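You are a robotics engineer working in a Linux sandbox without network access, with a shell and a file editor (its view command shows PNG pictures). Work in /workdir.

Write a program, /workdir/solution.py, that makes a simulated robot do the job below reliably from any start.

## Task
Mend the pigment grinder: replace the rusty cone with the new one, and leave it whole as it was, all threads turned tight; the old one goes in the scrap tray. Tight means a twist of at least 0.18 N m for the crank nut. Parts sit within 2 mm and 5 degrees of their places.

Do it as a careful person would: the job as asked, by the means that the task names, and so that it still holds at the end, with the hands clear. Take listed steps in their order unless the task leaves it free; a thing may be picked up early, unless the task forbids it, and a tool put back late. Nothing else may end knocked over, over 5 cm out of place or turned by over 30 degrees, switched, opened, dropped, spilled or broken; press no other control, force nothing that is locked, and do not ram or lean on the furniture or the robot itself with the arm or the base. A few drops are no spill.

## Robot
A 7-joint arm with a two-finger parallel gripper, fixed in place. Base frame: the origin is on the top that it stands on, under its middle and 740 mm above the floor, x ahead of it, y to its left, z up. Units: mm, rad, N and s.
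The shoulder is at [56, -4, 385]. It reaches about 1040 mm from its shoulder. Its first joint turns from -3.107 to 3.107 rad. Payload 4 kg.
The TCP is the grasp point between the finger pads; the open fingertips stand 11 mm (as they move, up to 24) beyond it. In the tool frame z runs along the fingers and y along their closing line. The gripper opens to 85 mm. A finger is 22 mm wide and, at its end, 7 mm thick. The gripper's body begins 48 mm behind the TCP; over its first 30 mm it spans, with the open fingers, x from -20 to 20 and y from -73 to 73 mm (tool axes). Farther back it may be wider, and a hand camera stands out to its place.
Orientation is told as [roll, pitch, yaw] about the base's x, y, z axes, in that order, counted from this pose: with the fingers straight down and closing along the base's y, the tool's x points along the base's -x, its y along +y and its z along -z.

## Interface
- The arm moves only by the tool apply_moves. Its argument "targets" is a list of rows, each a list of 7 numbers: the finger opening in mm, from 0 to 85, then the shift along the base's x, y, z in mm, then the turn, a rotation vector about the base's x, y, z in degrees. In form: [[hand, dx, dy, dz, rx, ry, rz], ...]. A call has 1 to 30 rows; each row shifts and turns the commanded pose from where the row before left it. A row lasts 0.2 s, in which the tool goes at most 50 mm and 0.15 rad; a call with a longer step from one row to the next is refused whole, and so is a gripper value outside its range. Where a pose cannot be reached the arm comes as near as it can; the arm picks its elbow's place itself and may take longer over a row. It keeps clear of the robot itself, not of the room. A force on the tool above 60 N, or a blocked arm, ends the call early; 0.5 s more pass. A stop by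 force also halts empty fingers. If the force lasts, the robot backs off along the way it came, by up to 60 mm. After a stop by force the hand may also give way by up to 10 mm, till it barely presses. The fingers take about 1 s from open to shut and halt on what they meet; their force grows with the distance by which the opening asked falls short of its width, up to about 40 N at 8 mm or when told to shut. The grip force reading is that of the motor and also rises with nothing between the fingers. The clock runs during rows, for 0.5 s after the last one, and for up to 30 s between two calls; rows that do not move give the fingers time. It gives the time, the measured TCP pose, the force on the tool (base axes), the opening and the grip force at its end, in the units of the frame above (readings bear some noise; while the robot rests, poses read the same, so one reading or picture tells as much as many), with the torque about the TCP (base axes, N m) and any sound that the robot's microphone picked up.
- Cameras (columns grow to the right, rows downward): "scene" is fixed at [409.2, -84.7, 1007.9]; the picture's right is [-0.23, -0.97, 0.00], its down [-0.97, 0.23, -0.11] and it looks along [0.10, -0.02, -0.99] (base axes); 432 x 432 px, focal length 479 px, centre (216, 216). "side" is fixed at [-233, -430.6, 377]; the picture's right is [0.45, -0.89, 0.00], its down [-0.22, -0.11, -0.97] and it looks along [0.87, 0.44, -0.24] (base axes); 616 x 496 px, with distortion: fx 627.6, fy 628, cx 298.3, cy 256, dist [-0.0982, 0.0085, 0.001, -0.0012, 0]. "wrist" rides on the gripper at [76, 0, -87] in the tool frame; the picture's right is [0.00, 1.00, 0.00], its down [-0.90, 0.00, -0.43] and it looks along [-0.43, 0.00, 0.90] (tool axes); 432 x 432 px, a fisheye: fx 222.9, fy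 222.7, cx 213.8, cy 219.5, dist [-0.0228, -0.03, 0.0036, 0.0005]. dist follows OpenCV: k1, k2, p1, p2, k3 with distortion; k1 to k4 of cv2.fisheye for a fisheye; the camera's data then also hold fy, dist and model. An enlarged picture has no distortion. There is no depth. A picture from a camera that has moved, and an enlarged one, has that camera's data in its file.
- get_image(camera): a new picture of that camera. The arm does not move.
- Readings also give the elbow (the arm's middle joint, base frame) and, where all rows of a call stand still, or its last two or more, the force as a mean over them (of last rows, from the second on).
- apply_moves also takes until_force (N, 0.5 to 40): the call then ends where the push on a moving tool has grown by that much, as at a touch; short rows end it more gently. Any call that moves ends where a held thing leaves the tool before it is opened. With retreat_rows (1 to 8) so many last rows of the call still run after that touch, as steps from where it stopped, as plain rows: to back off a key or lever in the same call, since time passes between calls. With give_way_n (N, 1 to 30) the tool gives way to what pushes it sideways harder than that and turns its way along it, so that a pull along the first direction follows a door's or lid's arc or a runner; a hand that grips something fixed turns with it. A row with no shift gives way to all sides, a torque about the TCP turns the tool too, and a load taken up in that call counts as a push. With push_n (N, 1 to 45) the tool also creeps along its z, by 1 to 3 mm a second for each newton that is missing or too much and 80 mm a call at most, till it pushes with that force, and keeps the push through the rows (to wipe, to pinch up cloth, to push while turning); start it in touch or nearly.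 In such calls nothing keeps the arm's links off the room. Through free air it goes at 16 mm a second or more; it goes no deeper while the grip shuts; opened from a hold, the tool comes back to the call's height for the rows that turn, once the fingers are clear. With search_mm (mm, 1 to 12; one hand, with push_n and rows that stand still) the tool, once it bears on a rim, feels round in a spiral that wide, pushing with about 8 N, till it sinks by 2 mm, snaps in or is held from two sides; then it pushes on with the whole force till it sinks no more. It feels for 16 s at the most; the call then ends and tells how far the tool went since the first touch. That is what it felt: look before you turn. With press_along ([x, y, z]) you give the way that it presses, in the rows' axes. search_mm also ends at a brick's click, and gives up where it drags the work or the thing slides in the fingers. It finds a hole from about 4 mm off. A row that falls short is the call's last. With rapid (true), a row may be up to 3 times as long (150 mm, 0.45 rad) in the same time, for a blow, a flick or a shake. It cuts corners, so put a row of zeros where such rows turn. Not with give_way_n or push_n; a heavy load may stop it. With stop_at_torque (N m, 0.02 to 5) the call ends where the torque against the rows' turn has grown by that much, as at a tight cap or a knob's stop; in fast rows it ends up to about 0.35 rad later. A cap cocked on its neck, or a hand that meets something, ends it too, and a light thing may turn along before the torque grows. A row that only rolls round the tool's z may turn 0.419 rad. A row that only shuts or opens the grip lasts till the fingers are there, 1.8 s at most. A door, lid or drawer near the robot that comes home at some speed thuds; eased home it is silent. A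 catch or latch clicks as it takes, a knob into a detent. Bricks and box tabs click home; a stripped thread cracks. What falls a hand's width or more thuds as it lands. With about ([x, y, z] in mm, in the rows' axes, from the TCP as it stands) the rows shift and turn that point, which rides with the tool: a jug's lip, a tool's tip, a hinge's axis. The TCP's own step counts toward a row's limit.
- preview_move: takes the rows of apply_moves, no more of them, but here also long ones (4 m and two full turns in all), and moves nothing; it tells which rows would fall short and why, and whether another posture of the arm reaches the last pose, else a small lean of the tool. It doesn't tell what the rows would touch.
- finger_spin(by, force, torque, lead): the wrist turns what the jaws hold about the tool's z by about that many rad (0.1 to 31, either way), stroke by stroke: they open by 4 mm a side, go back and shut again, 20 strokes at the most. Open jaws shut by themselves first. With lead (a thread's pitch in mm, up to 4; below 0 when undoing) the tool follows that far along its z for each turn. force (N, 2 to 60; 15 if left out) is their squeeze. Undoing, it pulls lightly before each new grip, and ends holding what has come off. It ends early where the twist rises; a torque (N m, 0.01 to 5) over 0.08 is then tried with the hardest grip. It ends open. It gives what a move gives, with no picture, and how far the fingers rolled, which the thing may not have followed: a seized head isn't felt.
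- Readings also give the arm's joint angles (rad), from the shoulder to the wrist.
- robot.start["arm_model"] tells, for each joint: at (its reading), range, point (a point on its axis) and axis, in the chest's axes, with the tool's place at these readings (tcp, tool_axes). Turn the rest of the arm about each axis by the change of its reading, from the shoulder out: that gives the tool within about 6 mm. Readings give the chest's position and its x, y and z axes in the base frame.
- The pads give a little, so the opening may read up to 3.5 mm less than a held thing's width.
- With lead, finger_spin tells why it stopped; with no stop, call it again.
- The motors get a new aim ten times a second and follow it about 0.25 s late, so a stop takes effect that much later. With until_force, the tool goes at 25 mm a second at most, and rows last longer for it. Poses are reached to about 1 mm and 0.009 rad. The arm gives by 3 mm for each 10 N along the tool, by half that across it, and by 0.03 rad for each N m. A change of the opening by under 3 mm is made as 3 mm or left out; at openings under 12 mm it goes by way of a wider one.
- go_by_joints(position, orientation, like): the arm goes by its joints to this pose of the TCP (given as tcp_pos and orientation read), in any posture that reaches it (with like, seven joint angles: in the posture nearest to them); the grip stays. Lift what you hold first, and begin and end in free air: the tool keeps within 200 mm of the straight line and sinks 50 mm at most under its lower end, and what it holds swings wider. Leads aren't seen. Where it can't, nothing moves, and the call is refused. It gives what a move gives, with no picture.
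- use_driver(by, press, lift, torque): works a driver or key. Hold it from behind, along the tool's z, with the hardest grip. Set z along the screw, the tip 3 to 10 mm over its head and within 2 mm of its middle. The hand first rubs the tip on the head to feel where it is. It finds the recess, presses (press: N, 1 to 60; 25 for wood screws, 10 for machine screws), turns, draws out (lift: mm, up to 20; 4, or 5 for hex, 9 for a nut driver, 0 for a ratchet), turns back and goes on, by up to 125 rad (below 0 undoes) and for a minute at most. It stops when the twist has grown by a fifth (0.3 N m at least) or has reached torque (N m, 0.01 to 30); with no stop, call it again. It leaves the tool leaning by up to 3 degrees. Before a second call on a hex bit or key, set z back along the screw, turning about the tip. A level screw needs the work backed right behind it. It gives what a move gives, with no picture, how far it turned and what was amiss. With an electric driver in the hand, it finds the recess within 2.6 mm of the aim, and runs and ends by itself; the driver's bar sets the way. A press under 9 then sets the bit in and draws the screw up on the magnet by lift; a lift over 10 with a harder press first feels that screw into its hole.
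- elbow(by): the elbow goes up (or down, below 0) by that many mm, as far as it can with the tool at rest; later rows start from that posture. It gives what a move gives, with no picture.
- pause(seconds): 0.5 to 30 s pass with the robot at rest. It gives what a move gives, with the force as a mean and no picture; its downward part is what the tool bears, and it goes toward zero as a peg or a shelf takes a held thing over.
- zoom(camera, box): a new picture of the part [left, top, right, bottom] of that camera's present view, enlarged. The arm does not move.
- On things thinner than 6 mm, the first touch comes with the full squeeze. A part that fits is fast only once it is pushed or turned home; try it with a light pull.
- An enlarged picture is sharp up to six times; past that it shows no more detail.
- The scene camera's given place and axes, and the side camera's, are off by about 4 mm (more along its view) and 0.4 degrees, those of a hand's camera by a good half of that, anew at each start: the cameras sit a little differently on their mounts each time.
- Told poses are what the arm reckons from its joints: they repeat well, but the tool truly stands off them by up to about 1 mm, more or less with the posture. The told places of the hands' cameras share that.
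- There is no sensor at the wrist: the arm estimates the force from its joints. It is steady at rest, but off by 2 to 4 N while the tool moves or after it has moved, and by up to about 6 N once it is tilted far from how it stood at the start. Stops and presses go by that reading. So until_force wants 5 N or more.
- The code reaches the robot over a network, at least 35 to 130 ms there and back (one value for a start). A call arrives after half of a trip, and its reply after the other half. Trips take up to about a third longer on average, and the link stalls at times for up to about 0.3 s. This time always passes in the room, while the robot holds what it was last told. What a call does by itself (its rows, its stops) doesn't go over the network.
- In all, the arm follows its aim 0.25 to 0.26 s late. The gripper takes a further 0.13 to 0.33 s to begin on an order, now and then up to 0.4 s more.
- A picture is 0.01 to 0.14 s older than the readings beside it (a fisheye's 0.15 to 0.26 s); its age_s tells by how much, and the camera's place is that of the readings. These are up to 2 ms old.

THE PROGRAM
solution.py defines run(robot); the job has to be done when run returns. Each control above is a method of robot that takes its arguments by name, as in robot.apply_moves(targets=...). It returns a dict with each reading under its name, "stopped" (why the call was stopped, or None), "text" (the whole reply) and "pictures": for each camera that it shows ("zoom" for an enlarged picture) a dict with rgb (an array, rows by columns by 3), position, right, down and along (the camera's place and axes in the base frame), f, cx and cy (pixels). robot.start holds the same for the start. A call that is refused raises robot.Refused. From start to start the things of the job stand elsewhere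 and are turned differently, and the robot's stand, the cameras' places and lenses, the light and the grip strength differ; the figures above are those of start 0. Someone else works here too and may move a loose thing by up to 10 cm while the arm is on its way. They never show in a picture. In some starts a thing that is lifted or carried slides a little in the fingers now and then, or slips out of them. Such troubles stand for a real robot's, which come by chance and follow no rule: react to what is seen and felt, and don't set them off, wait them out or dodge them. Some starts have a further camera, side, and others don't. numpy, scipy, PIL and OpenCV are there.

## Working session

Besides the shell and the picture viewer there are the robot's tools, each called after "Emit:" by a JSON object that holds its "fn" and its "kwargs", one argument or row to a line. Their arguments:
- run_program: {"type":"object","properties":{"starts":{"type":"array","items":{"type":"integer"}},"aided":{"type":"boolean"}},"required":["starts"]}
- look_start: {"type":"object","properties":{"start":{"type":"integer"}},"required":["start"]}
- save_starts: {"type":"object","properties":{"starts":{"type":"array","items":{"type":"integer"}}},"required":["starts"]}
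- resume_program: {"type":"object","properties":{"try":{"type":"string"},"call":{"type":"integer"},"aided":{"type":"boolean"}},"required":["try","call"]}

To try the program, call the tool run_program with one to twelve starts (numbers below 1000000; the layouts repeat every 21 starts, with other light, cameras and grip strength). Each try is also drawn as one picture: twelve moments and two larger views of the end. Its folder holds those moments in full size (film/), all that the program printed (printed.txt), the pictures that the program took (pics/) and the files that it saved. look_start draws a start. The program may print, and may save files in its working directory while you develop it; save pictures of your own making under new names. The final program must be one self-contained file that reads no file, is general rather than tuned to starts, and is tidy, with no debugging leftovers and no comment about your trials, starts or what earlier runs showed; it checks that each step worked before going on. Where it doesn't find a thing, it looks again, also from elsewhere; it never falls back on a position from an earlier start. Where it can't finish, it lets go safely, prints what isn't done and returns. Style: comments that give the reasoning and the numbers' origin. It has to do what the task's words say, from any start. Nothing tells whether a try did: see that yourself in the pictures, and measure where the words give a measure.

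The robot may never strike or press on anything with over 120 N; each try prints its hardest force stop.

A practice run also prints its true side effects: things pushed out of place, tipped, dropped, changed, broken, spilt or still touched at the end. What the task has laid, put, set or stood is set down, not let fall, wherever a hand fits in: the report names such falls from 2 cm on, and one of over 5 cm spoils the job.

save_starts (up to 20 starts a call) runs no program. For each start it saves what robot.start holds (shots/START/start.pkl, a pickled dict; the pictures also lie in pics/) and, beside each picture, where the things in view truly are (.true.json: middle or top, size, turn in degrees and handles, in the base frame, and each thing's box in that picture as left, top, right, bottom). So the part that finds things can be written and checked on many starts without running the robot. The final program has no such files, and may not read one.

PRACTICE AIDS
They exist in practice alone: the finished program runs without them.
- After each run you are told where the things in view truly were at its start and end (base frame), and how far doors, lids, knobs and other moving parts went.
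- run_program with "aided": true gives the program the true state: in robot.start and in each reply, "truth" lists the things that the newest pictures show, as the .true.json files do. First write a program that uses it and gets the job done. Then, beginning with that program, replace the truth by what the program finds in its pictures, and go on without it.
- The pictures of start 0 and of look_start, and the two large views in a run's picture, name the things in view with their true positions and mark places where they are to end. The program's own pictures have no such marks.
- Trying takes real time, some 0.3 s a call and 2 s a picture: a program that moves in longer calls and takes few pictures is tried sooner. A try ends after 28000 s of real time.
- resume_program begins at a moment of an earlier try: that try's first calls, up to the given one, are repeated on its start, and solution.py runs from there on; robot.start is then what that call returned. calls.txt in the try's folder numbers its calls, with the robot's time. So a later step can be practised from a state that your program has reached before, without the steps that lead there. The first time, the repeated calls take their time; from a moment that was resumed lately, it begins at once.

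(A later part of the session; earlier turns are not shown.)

```bash
cd /workdir && ls && cat mk.sh && wc -l core.py && sed -n 1,330p core.py
```

```text
aided1.py
cal.pkl
core.py
core_v1.py
core_v2.py
dat.py
dev_last.py
e1.py
e2.py
e3.py
ex1.py
ex2.py
ex3.py
ex4.py
ex5.py
ex6.py
g1.py
g2.py
g3.py
g4.py
g5.py
g6.py
g7.py
lg.sh
lib0.py
mk.sh
mont.py
ortho.py
pics
pr.sh
runs
sc.py
shots
smoke.py
solution.py
start0
summ.py
t1.py
tail.py
tcal.pkl
vis.py
vv.py
x_tumble.py
#!/bin/bash
# dev build: core + harness (+ extra lines from $1)
cat core.py tail.py > solution.py; [ -n "$1" ] && echo -e "$1" >> solution.py; python -c "import solution" 
1257 core.py
"""Replace the rusty cone of the pigment grinder and leave the grinder whole and tight.

The grinder is a stack on one spindle: cone, hopper, cover, crank and nut. The program unscrews
the nut, lays the parts out on free bench, sets the rusty cone into the scrap tray and builds the
stack again round the new cone. Every part is found by matching its rims, which are circles of
known size, to the edges in the hand camera's pictures, and is looked at again before each grip.

Units are mm, rad, N and N m, in the base frame unless a comment says otherwise. The sizes of
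the parts are measured from calibrated pictures of them.
"""
import cv2
import numpy as np
from scipy import ndimage
from scipy.optimize import least_squares
from scipy.spatial.transform import Rotation


class Mishap(Exception):
    """A step didn't work, but may after a new look."""


class Failure(Exception):
    """The job can't be finished."""


# ---------------------------------------------------------------------------------- geometry

UP = np.array([0.0, 0.0, 1.0])
FLAT = np.array([1.0, 1.0, 0.0])
UPRIGHT = np.eye(3)


def turn(vector):
    return Rotation.from_rotvec(vector).as_matrix()


def wrap(angle):
    return (angle + np.pi) % (2 * np.pi) - np.pi


def way(angle):
    """The level unit vector at this angle from the base's x."""
    return np.stack([np.cos(angle), np.sin(angle), np.zeros_like(angle, float)], -1)


def length(vector):
    return np.linalg.norm(vector, axis=-1)


def tilt_of(axis):
    """The rotation vector that takes the vertical to this axis."""
    normal = np.cross(UP, axis)
    return normal / max(length(normal), 1e-9) * np.arctan2(length(normal), axis[2])


def yaw_of(axes):
    """Where the x of these axes points once their z is set vertical."""
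    x = turn(-tilt_of(axes[:, 2] * np.sign(axes[2, 2]))) @ axes[:, 0]
    return np.arctan2(x[1], x[0])


def tool_axes(heading, tilt=(0, 0, 0)):
    """Fingers down, the camera's side towards the heading, and all that tilted."""
    return turn(tilt) @ turn(heading * UP) @ np.diag([1.0, -1.0, -1.0])


def grid(centre, half, step):
    line = np.arange(-round(half / step), round(half / step) + 1) * step
    x, y = np.meshgrid(line, line)
    return centre + np.stack([x, y, 0 * x], -1)


# ------------------------------------------------------------------------------------- parts
# A shape is a list of edge points in the part's own axes (origin in the middle of its foot).
# Each row holds the point, the edge's direction there, and two normals that have to face the
# camera for the edge to show. A normal of zeros asks nothing.

NEAR, FAR = 1, -1


def rim(height, radius, side=0, count=48, flank=0.0):
    """A circle that shows all round or on one side, unless a flank of this slope hides it."""
    out = way((np.arange(count) + 0.5) * 2 * np.pi / count)
    return np.hstack([out * radius + UP * height, np.cross(UP, out), out * side + UP * flank / 4,
                      out * bool(flank) + UP * flank])


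def straight(start, end, count=16):
    along = np.subtract(end, start) / length(np.subtract(end, start))
    return np.hstack([np.linspace(start, end, count), np.tile(np.r_[along, np.zeros(6)], (count, 1))])


def shifted(shape, offset):
    return shape + np.r_[offset, np.zeros(9)]


def bore(height):
    """The 8.6 mm bore with its 1 mm chamfer."""
    return np.vstack([rim(height, 5.3, count=32), rim(height - 1, 4.3, FAR, 32)])


# Colours are (log red/green, log green/blue, log brightness) less those of the bench's wood,
# which takes out the light and the camera's colour cast. Each is a lowest and a highest triple.
WOOD = (-0.10, -0.11, -0.65), (0.11, 0.14, 0.50)
RED = (0.20, -0.45, -1.40), (0.90, -0.05, -0.30)
BLUE = (-1.20, -1.30, -1.50), (-0.15, -0.38, 0.50)
BRASS = (-0.15, 0.18, -1.60), (0.40, 0.90, 0.60)
STEEL = (-0.45, -0.55, -0.55), (0.05, -0.12, 1.00)
BLACK = (-0.45, -0.55, -1.70), (0.10, -0.10, -0.35)
RUST = (0.03, -0.30, -1.50), (0.50, 0.10, -0.05)


class Part:
    """What a part looks like, how it is held, and where it is believed to be.

    face is a circle (height, radius) on which its colour shows; pinch is the height at which
    the pads' ends bear, and width its width there; seat is its foot's height in the grinder.
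    """

    def __init__(self, name, shape, colour, face, top, radius, pinch, width, seat, lever=None):
        self.name, self.colour, self.face = name, colour, rim(*face)[:, :3]
        self.top, self.radius, self.pinch, self.width, self.seat = top, radius, pinch, width, seat
        self.round = np.vstack(shape)
        self.mouth = self.round[0, 2]  # the height of the bore's upper end
        self.lever = lever
        self.shape = np.vstack(shape + [lever]) if lever is not None else self.round
        self.opening = min(width + 24, 80)
        self.foot, self.axes = None, UPRIGHT
        self.level = seat  # its foot's height while it is on the spindle
        self.home = 0.0    # the way that it points in the grinder
        self.lost = True

    def middle(self):
        return self.foot + self.axes @ [0 if self.lever is None else KNOB / 2, 0, self.top / 2]

    def extent(self):
        """The radius round its middle that a picture of it has to cover."""
        return 54 if self.lever is not None else np.hypot(self.radius, self.top / 2) + 12


KNOB = 61  # from the crank's bore to its knob
SPINDLE_TOP = 129
NUT_FREE = SPINDLE_TOP - 1.6  # the chamfers let the loose nut sink this far
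SPINDLE_TIP = rim(SPINDLE_TOP, 3.1)
RECESS = np.vstack([rim(52, 29.5, count=64), rim(52, 33.2, count=32)])  # it takes the hopper
BASE = np.vstack([straight(a + 11 * UP, b + 11 * UP) for a, b in (
    (way(k) * 51.6 - way(k + np.pi / 2) * 44, way(k) * 51.6 + way(k + np.pi / 2) * 44)
    for k in np.arange(4) * np.pi / 2)])


def make_parts():
    cone = [rim(34, 9.7), rim(33, 10.7, NEAR), bore(34), rim(8, 19.6, FAR, 64, 0.55),
            rim(1.5, 19.9, NEAR, 64)]
    hopper = [rim(44, 27), rim(44, 25), rim(43, 28), rim(43, 24, FAR), rim(1, 24, FAR),
              rim(0, 28, NEAR)]
    cover = [rim(22, 11), bore(22), rim(11, 11, NEAR), rim(9, 28, FAR, 96), rim(6.5, 28, NEAR, 96)]
    lever = np.vstack([straight((16, y, 5), (48, y, 5)) for y in (-5.5, 5.5)]
                      + [shifted(rim(21.5, 8.6, count=24), (KNOB, 0, 0))])
    nut = [rim(17, 13), rim(16, 14), bore(17), rim(6, 14.1, NEAR)]
    return (Part('rusty cone', cone, RUST, (34, 7.5), 34, 20, 29, 22, 46),
            Part('new cone', cone, STEEL, (34, 7.5), 34, 20, 29, 22, 46),
            Part('hopper', hopper, BRASS, (44, 26), 44, 28, 30, 56, 46),
            Part('cover', cover, BLACK, (10, 19), 22, 28, 17, 22, 84),
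            Part('crank', [rim(14, 11), bore(14)], STEEL, (14, 8), 30, 11, 7, 22, 106, lever),
            Part('nut', nut, BRASS, (17, 9), 17, 14, 11, 28, 120))


# ---------------------------------------------------------------------------------- pictures

GOOD_MATCH = 0.5  # a rim that is there scores 0.6 to 0.9, wood grain and paint below 0.4


def within(colours, limits):
    return ((colours >= limits[0]) & (colours <= limits[1])).all(-1)


class View:
    """A picture without distortion and the camera that took it."""

    def __init__(self, picture, correction=np.zeros(6), wood=None, hand=None):
        self.rgb = picture['rgb'].astype(np.float32)
        self.focal = picture['f']
        self.centre = np.array([picture['cx'], picture['cy']]) - 0.5
        self.told = (np.array(picture['position'], float),
                     np.column_stack([picture['right'], picture['down'], picture['along']]))
        self.correct(correction)
        self.wood = self.wood_colour() if wood is None else wood
        self.hand = hand  # the tool's place, axes and finger gap
        self.fields = {}

    def correct(self, correction):
        """Shift and turn the told camera by six numbers in its own axes."""
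        origin, axes = self.told
        self.origin, self.axes = origin + axes @ correction[:3], axes @ turn(correction[3:])

    def local(self, points):
        return (points - self.origin) @ self.axes

    def pixels(self, points):
        local = self.local(points)
        return self.focal * local[..., :2] / np.maximum(local[..., 2:], 1e-3) + self.centre

    def scale(self, point):
        """Pixels per mm at this point."""
        return self.focal / max(self.local(point)[2], 30)

    def shows(self, pixels):
        return ((pixels >= 2) & (pixels <= np.array(self.rgb.shape[1::-1]) - 3)).all(-1)

    @staticmethod
    def sample(image, pixels):
        table = np.clip(pixels, -1e4, 1e4).reshape(-1, pixels.shape[-2], 2).astype(np.float32)
        values = cv2.remap(image, table, None, cv2.INTER_LINEAR, borderMode=cv2.BORDER_REPLICATE)
        return values.reshape(*pixels.shape[:-1], -1)

    def tints(self):
        log = np.log(cv2.GaussianBlur(self.rgb, (0, 0), 0.8) + 6)
        return np.dstack([log[..., 0] - log[..., 1], log[..., 1] - log[..., 2], log.mean(2)])

    def wood_colour(self):
        """The bench is by far the largest light orange thing in a wide picture."""
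        tints = self.tints()
        orange = tints[within(tints, ((0.1, 0.29, 4.3), (0.55, 0.65, 6)))]
        return np.median(orange, 0) if len(orange) else np.array([0.27, 0.4, 4.8])

    def colours(self, points):
        """The colour at each point, relative to the wood; NaN outside the picture."""
        pixels = self.pixels(points)
        values = self.sample(self.tints(), pixels) - self.wood
        return np.where(self.shows(pixels)[..., None], values, np.nan)

    def smoothed(self, sigma):
        # The logarithm lets edges on the black cover count like those on bright steel.
        return cv2.GaussianBlur(np.log(self.rgb + 40), (0, 0), sigma)

    def edge_field(self, sigma):
        """Edge direction as a complex number of twice the angle, of size 1 on a clear edge."""
        sigma = round(sigma, 1)
        if sigma not in self.fields:
            image = self.smoothed(sigma)
            dx, dy = (cv2.Sobel(image, -1, *order) * sigma / 8 for order in ((1, 0), (0, 1)))
            xx, yy, xy = (dx * dx).sum(2), (dy * dy).sum(2), (dx * dy).sum(2)
            self.fields[sigma] = (xx - yy + 2j * xy) / (xx + yy + 0.03 ** 2)  # 0.03: the grain
        return self.fields[sigma]

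    def behind_fingers(self, points):
        """A finger is 22 mm wide, with its link as thick, and ends 20 mm beyond the TCP."""
        position, axes, gap = self.hand
        points, eye = (points - position) @ axes, (self.origin - position) @ axes
        share = (np.linspace(-15, 20, 8)[:, None] - eye[2]) / (points[:, 2] - eye[2])
        x, y, _ = abs(eye + share[..., None] * (points - eye)).T
        return ((share.T < 1) & (x < 11) & (y > gap / 2 + 1) & (y < gap / 2 + 22)).any(1)

    def outline(self, shape, foot, axes):
        """The shape's points that face the camera, their pixels, and their normals there."""
        points = foot + shape[:, :3] @ axes.T
        sight = (self.origin - points) / length(self.origin - points)[:, None]
        facing = ~self.behind_fingers(points)
        for face in shape[:, 6:9], shape[:, 9:]:
            facing &= (((face @ axes.T) * sight).sum(1) > 0.08) | ~face.any(1)
        pixels = self.pixels(points)
        along = self.pixels(points + 0.1 * shape[:, 3:6] @ axes.T) - pixels
        normals = along[:, ::-1] * [1, -1] / np.maximum(length(along), 1e-9)[:, None]
        return shape[facing, :3], pixels[facing], normals[facing]

    def match(self, shape, feet, axes, blur=0.2):
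        """For each foot, how well the picture's edges run along the shape's (-1 to 1)."""
        feet = np.reshape(feet, (-1, 3))
        field = self.edge_field(max(1.0, blur * self.scale(feet.mean(0))))
        points, _, normals = self.outline(shape, feet.mean(0), axes)
        wanted = (normals[:, 0] - 1j * normals[:, 1]) ** 2
        scores = []
        for some in np.array_split(feet, len(feet) // 4000 + 1):
            pixels = self.pixels(some[:, None] + points @ axes.T)
            shown = self.shows(pixels)
            index = np.rint(pixels * shown[..., None]).astype(int)
            scores.append(((field[index[..., 1], index[..., 0]] * wanted).real * shown).mean(1))
        return np.concatenate(scores)

    def nearest_edges(self, pixels, normals, reach):
        """The edge next to each pixel along its normal, and how clear it is (0 to 1)."""
        steps = np.arange(-np.ceil(2 * reach + 2), np.ceil(2 * reach + 2) + 0.1, 0.5)
        lines = self.sample(self.smoothed(1.0), pixels[:, None] + steps[:, None] * normals[:, None])
        slope = length(lines[:, 2:] - lines[:, :-2])
        before, here, after, steps = slope[:, :-2], slope[:, 1:-1], slope[:, 2:], steps[2:-2]
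        clear = (here > before) * (here >= after) * here ** 2 / (here ** 2 + 0.05 ** 2)
        best = np.arange(len(pixels)), (clear * np.exp(-0.5 * (steps / reach) ** 2)).argmax(1)
        bend = np.minimum(before - 2 * here + after, -1e-9)
        offset = steps[best[1]] + np.clip(0.25 * (before - after) / bend, -0.5, 0.5)[best]
        return pixels + offset[:, None] * normals, clear[best]


def refine(views, shape, foot, axes, lift=0.0, tilt=0.0, yaw=0.0):
    """Fit a pose to the edges. The foot is free to shift level; lift, tilt and yaw say by about
    how much it may change in those ways."""
    slack = np.array([3, 3, lift, tilt, tilt, yaw])
    change = np.zeros(6)

    def pose(change):
        return foot + (change * slack)[:3], turn((change * slack)[3:]) @ axes

    def misses(change):
        at, held = pose(change)
        rows = [change]
        for view, points, edges, normals, clear, unit in seen:
            miss = ((view.pixels(at + points @ held.T) - edges) * normals).sum(1) / unit
            rows.append(np.sqrt(clear / 2) * miss / np.sqrt(1 + miss ** 2))  # outliers level off
        return np.concatenate(rows)

    for reach in (0.7, 0.4, 0.3, 0.25):  # mm; neighbouring rims lie 1 mm apart
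        seen = []
        for view in views:
            points, pixels, normals = view.outline(shape, *pose(change))
            shown, span = view.shows(pixels), reach * view.scale(foot)
            if shown.any():
                edges, clear = view.nearest_edges(pixels[shown], normals[shown], max(1.0, span))
                seen.append((view, points[shown], edges, normals[shown], clear, max(0.5, 0.4 * span)))
        change = least_squares(misses, change, method='lm').x
    return pose(change)


def best_place(view, shape, foot, axes, half):
    """The best matching foot within half mm of this one, at its height."""
    for half, step in ((half, 0.8), (1.2, 0.3)):
        feet = grid(foot, half, step).reshape(-1, 3)
        foot = feet[view.match(shape, feet, axes, 0.8 * step).argmax()]
    return foot


def best_yaw(view, shape, foot, yaws):
```

```bash
cd /workdir && sed -n 330,760p core.py
```

```text
def best_yaw(view, shape, foot, yaws):
    scores = [view.match(shape, foot, turn(yaw * UP), 0.8)[0] for yaw in yaws]
    return turn(yaws[np.argmax(scores)] * UP)


def best_tilt(views, part, foot, axes, tilts):
    """The best matching of these tilts. They keep the mouth, the plainest feature, in place."""
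    mouth = foot + axes[:, 2] * part.mouth
    poses = [(mouth - held[:, 2] * part.mouth, held) for held in turn(tilts) @ axes]
    # The mouth's own rims hardly change with the tilt, so only the others have a vote.
    shape = part.shape[length(part.shape[:, :3] - UP * part.mouth) > 13]
    return max(poses, key=lambda pose: sum(view.match(shape, *pose, 0.8)[0] for view in views))


def peaks(scores, places, count, apart):
    """The places of the highest local maxima, which lie at least so many cells apart."""
    top = scores == ndimage.maximum_filter(scores, 2 * apart + 1)
    order = np.argsort(-scores[top])[:count]
    return list(zip(scores[top][order], places[top][order]))


def has_colour(view, part, foot, axes):
    colours = view.colours(foot + part.face @ axes.T)
    return within(colours, part.colour).mean() > 0.4


def candidates(view, part, centre, half):
    """Poses in a wide picture at which this part may stand, upright or leaning, best first."""
    feet = grid(centre, half, 1.5)
    stances = [UPRIGHT] + [turn(0.3 * way(k * np.pi / 3)) for k in range(6)]
    found = []
    for axes in stances:
        scores = view.match(part.round, feet, axes, 1.0).reshape(feet.shape[:2])
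        for score, foot in peaks(scores, feet, 5, 8):
            if score > 0.3 and has_colour(view, part, foot, axes):
                foot, held = refine([view], part.round, foot, axes, tilt=0.1)
                if part.lever is not None:
                    held = best_yaw(view, part.lever, foot, np.arange(0, 2 * np.pi, 0.03))
                found.append((view.match(part.shape, foot, held)[0], foot, held))
        if found and max(entry[0] for entry in found) > 0.7:
            break
    found.sort(key=lambda entry: -entry[0])
    return [entry[1:] for entry in found if entry[0] > GOOD_MATCH - 0.05]


def red_bases(view, centre, half):
    """Places where a dark red plate stands on wood. The leaflet's grinders stand on white."""
    cells = grid(centre * FLAT + 15 * UP, half, 4.0)
    colours = view.colours(cells)
    distance = length(grid(np.zeros(3), 112, 4.0))

    def share(mask, region):
        return cv2.filter2D(mask.astype(np.float32), -1, region / region.sum())

    red = share(within(colours, RED), distance < 56)
    wood = share(within(colours, WOOD), (distance > 76) & (distance < 112))
    return [cell * FLAT for score, cell in peaks(red * wood, cells, 3, 15) if score > 0.06]


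def blue_tray(view, centre, half):
    """The middle of a whole blue square of the tray's size (110 mm), or None."""
    cells = grid(centre * FLAT + 22 * UP, half, 2.0)  # just under its rim
    blue = ndimage.binary_closing(within(view.colours(cells), BLUE), iterations=2)
    labels, count = ndimage.label(ndimage.binary_opening(blue, iterations=1))
    for label in 1 + np.argsort(-np.bincount(labels.ravel())[1:])[:3]:
        middle, sides, _ = cv2.minAreaRect(cells[labels == label][:, :2].astype(np.float32))
        if 95 < min(sides) and max(sides) < 140:
            return np.array([*middle, 0.0])
    return None


class Bench:
    """A map of the bench top, from wide pictures taken at several places."""

    STEP = 3.0

    def __init__(self, views, grinder):
        self.cells = grid(grinder, 510, self.STEP)
        colours = np.array([view.colours(self.cells) for view in views])
        wood = within(colours, WOOD).any(0)
        # Paint lies flat, so it looks the same from two places; whatever stands up does not.
        same = np.any([length(a - b) < 0.22 for k, a in enumerate(colours) for b in colours[:k]], 0)
        top = self.grown(self.grown(wood, -3), 21) | (length(self.cells - grinder) < 70)
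        labels, _ = ndimage.label(self.grown(top, -18))
        top = ndimage.binary_fill_holes(labels == labels[self.index(grinder)])
        things = self.grown(self.grown(top & ~wood & ~same, -4), 4)
        self.to_edge = self.distance(top) - self.distance(~top)
        self.to_thing = self.distance(~things)

    def distance(self, mask):
        return ndimage.distance_transform_edt(np.pad(mask, 1))[1:-1, 1:-1] * self.STEP

    def grown(self, mask, by):
        return self.distance(mask) > -by if by < 0 else self.distance(~mask) <= by

    def index(self, points):
        index = np.rint((points - self.cells[0, 0]) / self.STEP).astype(int)
        index = np.clip(index, 0, len(self.cells) - 1)
        return index[..., 1], index[..., 0]

    def inset(self, points):
        """How far inside the bench's edge and the leaflet's foot these points lie."""
        return self.to_edge[self.index(points)]

    def clearance(self, points):
        return np.minimum(self.inset(points), self.to_thing[self.index(points)])


# --------------------------------------------------------------------------------------- arm

WRIST = 310            # from the TCP back to the wrist joint
WRIST_REACH = 258, 700  # radii round the first joint within which the wrist gets over the bench
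PAD_END = 18           # the pads bear this far beyond the TCP; the fingers end 5 mm further


class Arm:
    """Absolute moves on top of the robot's relative rows, and the hand camera."""

    def __init__(self, robot):
        start = robot.start
        self.robot = robot
        self.pivot = np.add(start['chest position'], start['arm_model']['point'][0]) * FLAT
        self.opening = min(85.0, start['finger_gap'])
        self.held = None
        self.read(start)
        self.aim, self.aim_axes = self.position, self.axes
        self.lens = start['pictures']['wrist']
        camera = np.column_stack([self.lens['right'], self.lens['down'], self.lens['along']])
        self.camera = self.axes.T @ (self.lens['position'] - self.position), self.axes.T @ camera
        self.correction = np.zeros(6)
        self.wood = None

    def read(self, reply):
        self.position = np.array(reply['tcp_pos'], float)
        self.axes = (Rotation.from_euler('xyz', reply['orientation']).as_matrix()
                     @ np.diag([-1.0, 1.0, -1.0]))
        self.gap = reply['finger_gap']

    def azimuth(self, point):
        return np.arctan2(point[..., 1] - self.pivot[1], point[..., 0] - self.pivot[0])

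    def radius(self, point):
        return length((point - self.pivot) * FLAT)

    def lean(self, point, tilt=np.zeros(3)):
        """This tilt of the tool, with as much lean added as the wrist needs to get there."""
        radius = self.radius(point + turn(tilt) @ UP * WRIST)
        angle = np.arcsin(np.clip((np.clip(radius, *WRIST_REACH) - radius) / WRIST, -0.6, 0.6))
        return tilt + angle * way(self.azimuth(point) + np.pi / 2)

    def follow(self, poses, **options):
        """Go through these poses, one a row. Tells whether the tool got to the last."""
        for first in range(0, len(poses), 30):
            rows = []
            for position, axes in poses[first:first + 30]:
                rotation = Rotation.from_matrix(axes @ self.aim_axes.T).as_rotvec(degrees=True)
                rows.append([float(x) for x in (self.opening, *(position - self.aim), *rotation)])
                self.aim, self.aim_axes = position, axes
            reply = self.robot.apply_moves(targets=rows, **options)
            self.read(reply)
            short = bool(reply['stopped']) or length(self.position - self.aim) > 6
            if short or 'push_n' in options:  # the robot then counts on from where it is
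                self.aim, self.aim_axes = self.position, self.axes
            if self.held and self.gap < self.held.width - 5:  # the pads give by 3.5 mm at most
                part, self.held = self.held, None
                part.foot, part.lost = self.position * FLAT, True
                raise Mishap(f'the {part.name} slipped out of the fingers')
            if reply['stopped'] and 'blocked' in reply['stopped']:
                raise Mishap('the arm was blocked')
            if short:
                return False
        return True

    def move(self, position, axes=None, step=45, settle=False, **options):
        """Swing round the first joint to a pose. The heading is counted from the arm's own
        direction, which is the last joint's angle, so that joint never crosses its stop."""
        axes = self.aim_axes if axes is None else axes
        start, end = ([self.azimuth(p), self.radius(p), p[2], wrap(yaw_of(a) - self.azimuth(p)),
                       *tilt_of(-a[:, 2])] for p, a in ((self.aim, self.aim_axes), (position, axes)))
        change = np.subtract(end, start)
        change[0] = wrap(change[0])
        travel = length([change[0] * max(start[1], end[1]), change[1], change[2]])
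        rotation = abs(change[0] + change[3]) + length(change[4:])
        count = int(np.ceil(max(1, travel / step, rotation / 0.14)))
        poses = []
        for azimuth, radius, height, heading, *tilt in np.linspace(start, start + change, count + 1)[1:]:
            poses.append((self.pivot + way(azimuth) * radius + UP * height,
                          tool_axes(azimuth + heading, tilt)))
        # The arm lags by 0.25 s and a picture by as much: two still rows keep it sharp in place.
        return self.follow(poses + poses[-1:] * (2 * settle), **options)

    def roll(self, angle, about, rise=0.0, step=0.4, **options):
        """Turn about the vertical through a point, rising evenly."""
        count = int(np.ceil(abs(angle) / step))
        turns = [(k / count, turn(UP * angle * k / count)) for k in range(1, count + 1)]
        return self.follow([(about + spin @ (self.aim - about) + UP * rise * share, spin @ self.aim_axes)
                            for share, spin in turns], **options)

    def fingers(self, opening):
        self.opening = opening
        self.follow([(self.aim, self.aim_axes)])

    def tighten(self, angle, lead, torque):
        """Screw a thing down. Tells how far it turned, and whether it came to the torque."""
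        reply = self.robot.finger_spin(by=angle, force=30, torque=torque, lead=lead)
        self.read(reply)
        self.aim, self.aim_axes, self.opening = self.position, self.axes, self.gap
        return abs(reply['fingers rolled']), 'torque asked for' in reply['text']

    def look(self, point, radius):
        """An enlarged hand picture of a ball round this point."""
        origin, axes = self.camera
        x, y, z = axes.T @ (self.axes.T @ (point - self.position) - origin)
        angle = np.arctan2(np.hypot(x, y), z)
        angle *= np.polyval([*self.lens['dist'][::-1], 1], angle ** 2)  # the fisheye's law
        middle = self.lens['f'] * angle * np.array([x, y]) / max(np.hypot(x, y), 1e-9)
        size = self.lens['rgb'].shape[0]
        half = np.clip(self.lens['f'] * np.arctan(radius / length([x, y, z])), size / 12, size / 2.5)
        u, v = np.clip(middle + [self.lens['cx'], self.lens['cy']], half, size - half)
        box = [int(u - half), int(v - half), int(u + half), int(v + half)]
        return View(self.robot.zoom(camera='wrist', box=box)['pictures']['zoom'],
                    self.correction, self.wood, (self.position, self.axes, self.gap))

    def hold(self, part):
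        """Note where the part sits in the hand."""
        self.held = part
        self.grasp = self.axes.T @ (part.foot - self.position), self.axes.T @ part.axes

    def carried(self):
        """The held part's foot and axes as the hand stands now."""
        return self.position + self.axes @ self.grasp[0], self.axes @ self.grasp[1]

    def carry(self, foot, axes=None, step=32, **options):
        """Move so that the held part's foot comes to this point."""
        axes = self.aim_axes if axes is None else axes
        return self.move(foot - axes @ self.grasp[0], axes, step, **options)


# --------------------------------------------------------------------------------------- job

SURVEY_HEIGHT = 340  # the TCP's; the leaflet, the tallest thing on the bench, is 265 high
TRAVEL_HEIGHT = 185  # the TCP's; the fingertips then pass 25 mm over the whole grinder
CARRY_HEIGHT = 150   # a held part's foot, 13 mm over the whole grinder
TOUCH = 7            # N; the force reading is off by up to 4 N in motion
PITCH = 1.25         # the spindle's M8 thread
STROKE = 4.0         # rad a grip, well within the last joint's range of 6.1
RISE = STROKE * PITCH / (2 * np.pi)
TIGHT = 0.3          # N m; the 0.18 asked for and a margin for the reading
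TRIES = 5


class Job:

    def __init__(self, robot):
        self.robot = robot
        self.arm = Arm(robot)
        self.parts = make_parts()
        self.rusty, self.new, self.hopper, self.cover, self.crank, self.nut = self.parts
        self.stack = [self.rusty, self.hopper, self.cover, self.crank, self.nut]  # on the spindle
        self.spindle = self.base_axes = self.tray = self.bench = None
        self.bad_spots = []

    def steps(self):
        steps = [('find the grinder, the tray and the new cone', self.survey)]
        for part in (self.nut, self.crank, self.cover, self.hopper):
            steps.append((f'take off the {part.name}', lambda part=part: self.park(part)))
        steps.append(('put the rusty cone into the scrap tray', self.scrap))
        for part in (self.new, self.hopper, self.cover, self.crank):
            steps.append((f'fit the {part.name}', lambda part=part: self.fit(part)))
        return steps + [('screw on the nut and tighten it', self.screw_on)]

    def attempt(self, step):
        """Every step starts from what it sees and holds, so it can simply be begun again."""
        for left in reversed(range(TRIES)):
            try:
                return step()
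            except Mishap as mishap:
                if not left:
                    raise Failure(mishap)

    # ----- getting about

    def rise(self, height=TRAVEL_HEIGHT):
        arm = self.arm
        if arm.held:
            height = max(height, arm.position[2] - arm.carried()[0][2] + CARRY_HEIGHT)
        if arm.aim[2] < height - 1:
            arm.move(arm.aim * FLAT + UP * height, step=25 if arm.held else 45)

    def travel(self, position, axes):
        """Go up, across and down, so that nothing on the bench is in the way."""
        self.rise(max(position[2], TRAVEL_HEIGHT))
        down = self.arm.aim[2] > position[2] + 1
        self.arm.move(position * FLAT + UP * self.arm.aim[2], axes, settle=not down)
        if down:
            self.arm.move(position, settle=True)

    def look_down(self, point, radius, height=SURVEY_HEIGHT):
        """A picture from nearly straight over a point; the camera is 76 mm ahead of the TCP."""
        arm = self.arm
        heading = arm.azimuth(point)
        place = arm.pivot + way(heading) * np.clip(arm.radius(point) - 50, 260, 640)
        self.travel(place + UP * height, tool_axes(heading))
        return arm.look(point, radius)

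    # ----- finding things

    def survey(self):
        arm = self.arm
        self.rise(SURVEY_HEIGHT)
        self.find_grinder(self.grinder_guesses())
        self.calibrate()
        view = self.look_down(self.spindle + 60 * UP, 100, 260)
        self.base_axes = self.sight_base(view, np.arange(0, np.pi / 2, 0.02))
        yaws = np.arange(0, 2 * np.pi, 0.02)
        foot = self.spindle + UP * self.crank.seat
        _, axes = refine([view], self.crank.lever, foot, best_yaw(view, self.crank.lever, foot, yaws), yaw=0.05)
        if view.match(self.crank.lever, foot, axes, 0.5)[0] < GOOD_MATCH:
            raise Mishap("the crank's arm can't be made out")
        self.crank.axes, self.crank.home = axes, yaw_of(axes)
        along = way(arm.azimuth(self.spindle))
        views = [self.look_down(arm.pivot + along * radius, 600) for radius in (660, 480, 300)]
        self.bench = Bench(views, self.spindle)
        trays = [blue_tray(view, self.spindle, 500) for view in views]
        self.tray = next((tray for tray in trays if tray is not None), None)
        if self.tray is None:
            self.find_tray()
        self.find(self.new)

    def grinder_guesses(self):
        """Where to look: what the scene camera shows, then all round the arm."""
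        arm = self.arm
        for _ in range(2):
            size = self.robot.start['pictures']['scene']['rgb'].shape
            picture = self.robot.zoom(camera='scene', box=[0, 0, size[1], size[0]])['pictures']['zoom']
            for place in red_bases(View(picture), arm.pivot, 800):
                if 200 < arm.radius(place) < 760:
                    yield place
            aside = way(np.clip(arm.azimuth(arm.aim) + 0.9, -2.5, 2.5))  # the arm may hide it
            self.travel(arm.pivot + aside * 300 + UP * SURVEY_HEIGHT, arm.aim_axes)
        for azimuth in np.arange(-1.6, 2.5, 0.8):
            yield arm.pivot + way(azimuth) * 480

    def find_grinder(self, guesses):
        for guess in guesses:
            self.arm.wood = None
            wide = self.look_down(guess, 400)
            self.arm.wood = wide.wood
            for place in red_bases(wide, guess, 330):
                self.spindle = place
                if self.sight_grinder(self.look_down(place + 70 * UP, 90), 28):
                    return
        raise Failure('the grinder is nowhere to be seen')

    def stack_shape(self):
        """The rims on the spindle's axis that show from above as the stack now stands."""
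        shown = [part for part in self.stack[-1:] + [self.cover] if part in self.stack]
        shape = [shifted(part.round, UP * part.level) for part in dict.fromkeys(shown)]
        if self.nut not in self.stack:
            shape.append(SPINDLE_TIP)
        if self.hopper not in self.stack:
            shape.append(RECESS)
        return np.vstack(shape)

    def sight_grinder(self, view, half=8):
        """Measure the spindle's place anew. Tells whether the grinder is about where it was."""
        shape = self.stack_shape()
        foot, _ = refine([view], shape, best_place(view, shape, self.spindle, UPRIGHT, half), UPRIGHT)
        if view.match(shape, foot, UPRIGHT, 0.4)[0] < GOOD_MATCH - 0.15:  # parts hide each other
            return False
        if self.nut not in self.stack:  # the parts have play on it; its own tip has none
            tip, _ = refine([view], SPINDLE_TIP, best_place(view, SPINDLE_TIP, foot, UPRIGHT, 0.8), UPRIGHT)
            if view.match(SPINDLE_TIP, tip, UPRIGHT)[0] > GOOD_MATCH:
                foot = tip
        self.spindle = foot
        for part in self.stack:
            part.foot, part.lost = foot + UP * part.level, False
        return True

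    def sight_base(self, view, yaws):
        axes = best_yaw(view, BASE, self.spindle, yaws)
        return refine([view], BASE, self.spindle, axes, yaw=0.03)[1]

    def calibrate(self):
        """The camera sits some mm off its told place, and a bore forgives under 2 mm. Seen from
        several sides and heights, the nut has to stay in one place at its known height."""
        arm, shape = self.arm, self.stack_shape()
        heading, sightings = arm.azimuth(self.spindle), []
        spread = np.array([2, 2, 4, 0.004, 0.004, 0.004, 10, 10, 0.6])  # camera, then grinder

        def misses(unknown):
            values, rows = unknown * spread, [unknown]
            for view, seen in sightings:
                view.correct(values[:6])
                miss = view.local(top + values[6:]) - seen
                depth = miss @ seen / length(seen)
                # 0.4 mm across the line of sight, from the arm; along it, from the rims' size.
                rows.append((miss - depth * seen / length(seen)) / 0.4)
                rows.append([depth / (0.7 * (length(seen) / 150) ** 2)])
            return np.concatenate(rows)

        for back, height, swing in ((0, 250, 0), (70, 190, 0), (0, 175, 0), (0, 175, 2), (0, 175, -2)):
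            top = self.spindle + UP * (self.nut.seat + self.nut.top)
            place = self.spindle - way(heading) * back + UP * height
            arm.move(place, tool_axes(heading + swing), settle=True)
            view = arm.look(top - 20 * UP, 48)
            feet = [best_place(view, shape, self.spindle + UP * z, UPRIGHT, 8) for z in (-6, -3, 0, 3, 6)]
            foot = feet[view.match(shape, feet, UPRIGHT).argmax()]
            foot, _ = refine([view], shape, foot, UPRIGHT, lift=4)
            if view.match(shape, foot, UPRIGHT)[0] < GOOD_MATCH - 0.1:
                raise Mishap("the nut can't be made out")
            sightings.append((view, view.local(foot + UP * top[2])))
            values = least_squares(misses, np.zeros(9), loss='soft_l1').x * spread
            arm.correction, self.spindle = values[:6], (top + values[6:]) * FLAT
        for part in self.stack:
            part.foot = self.spindle + UP * part.seat

    def search_places(self, first):
        """Middles of pictures that cover the bench within reach, from this point outwards."""
        yield first
        cells = self.bench.cells[::5, ::5].reshape(-1, 3)
        cells = cells[(self.bench.inset(cells) > 15) & (self.arm.radius(cells) < 800)]
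        cells = cells[abs(cells - first).max(1) > 110]
        while len(cells):
            nearest = cells[length(cells - first).argmin()]
            place = cells[length(cells - nearest) < 150].mean(0)
            yield place
            cells = cells[(abs(cells - place).max(1) > 110) & (length(cells - nearest) > 30)]

    def find_tray(self):
        for place in self.search_places(self.spindle if self.tray is None else self.tray):
```

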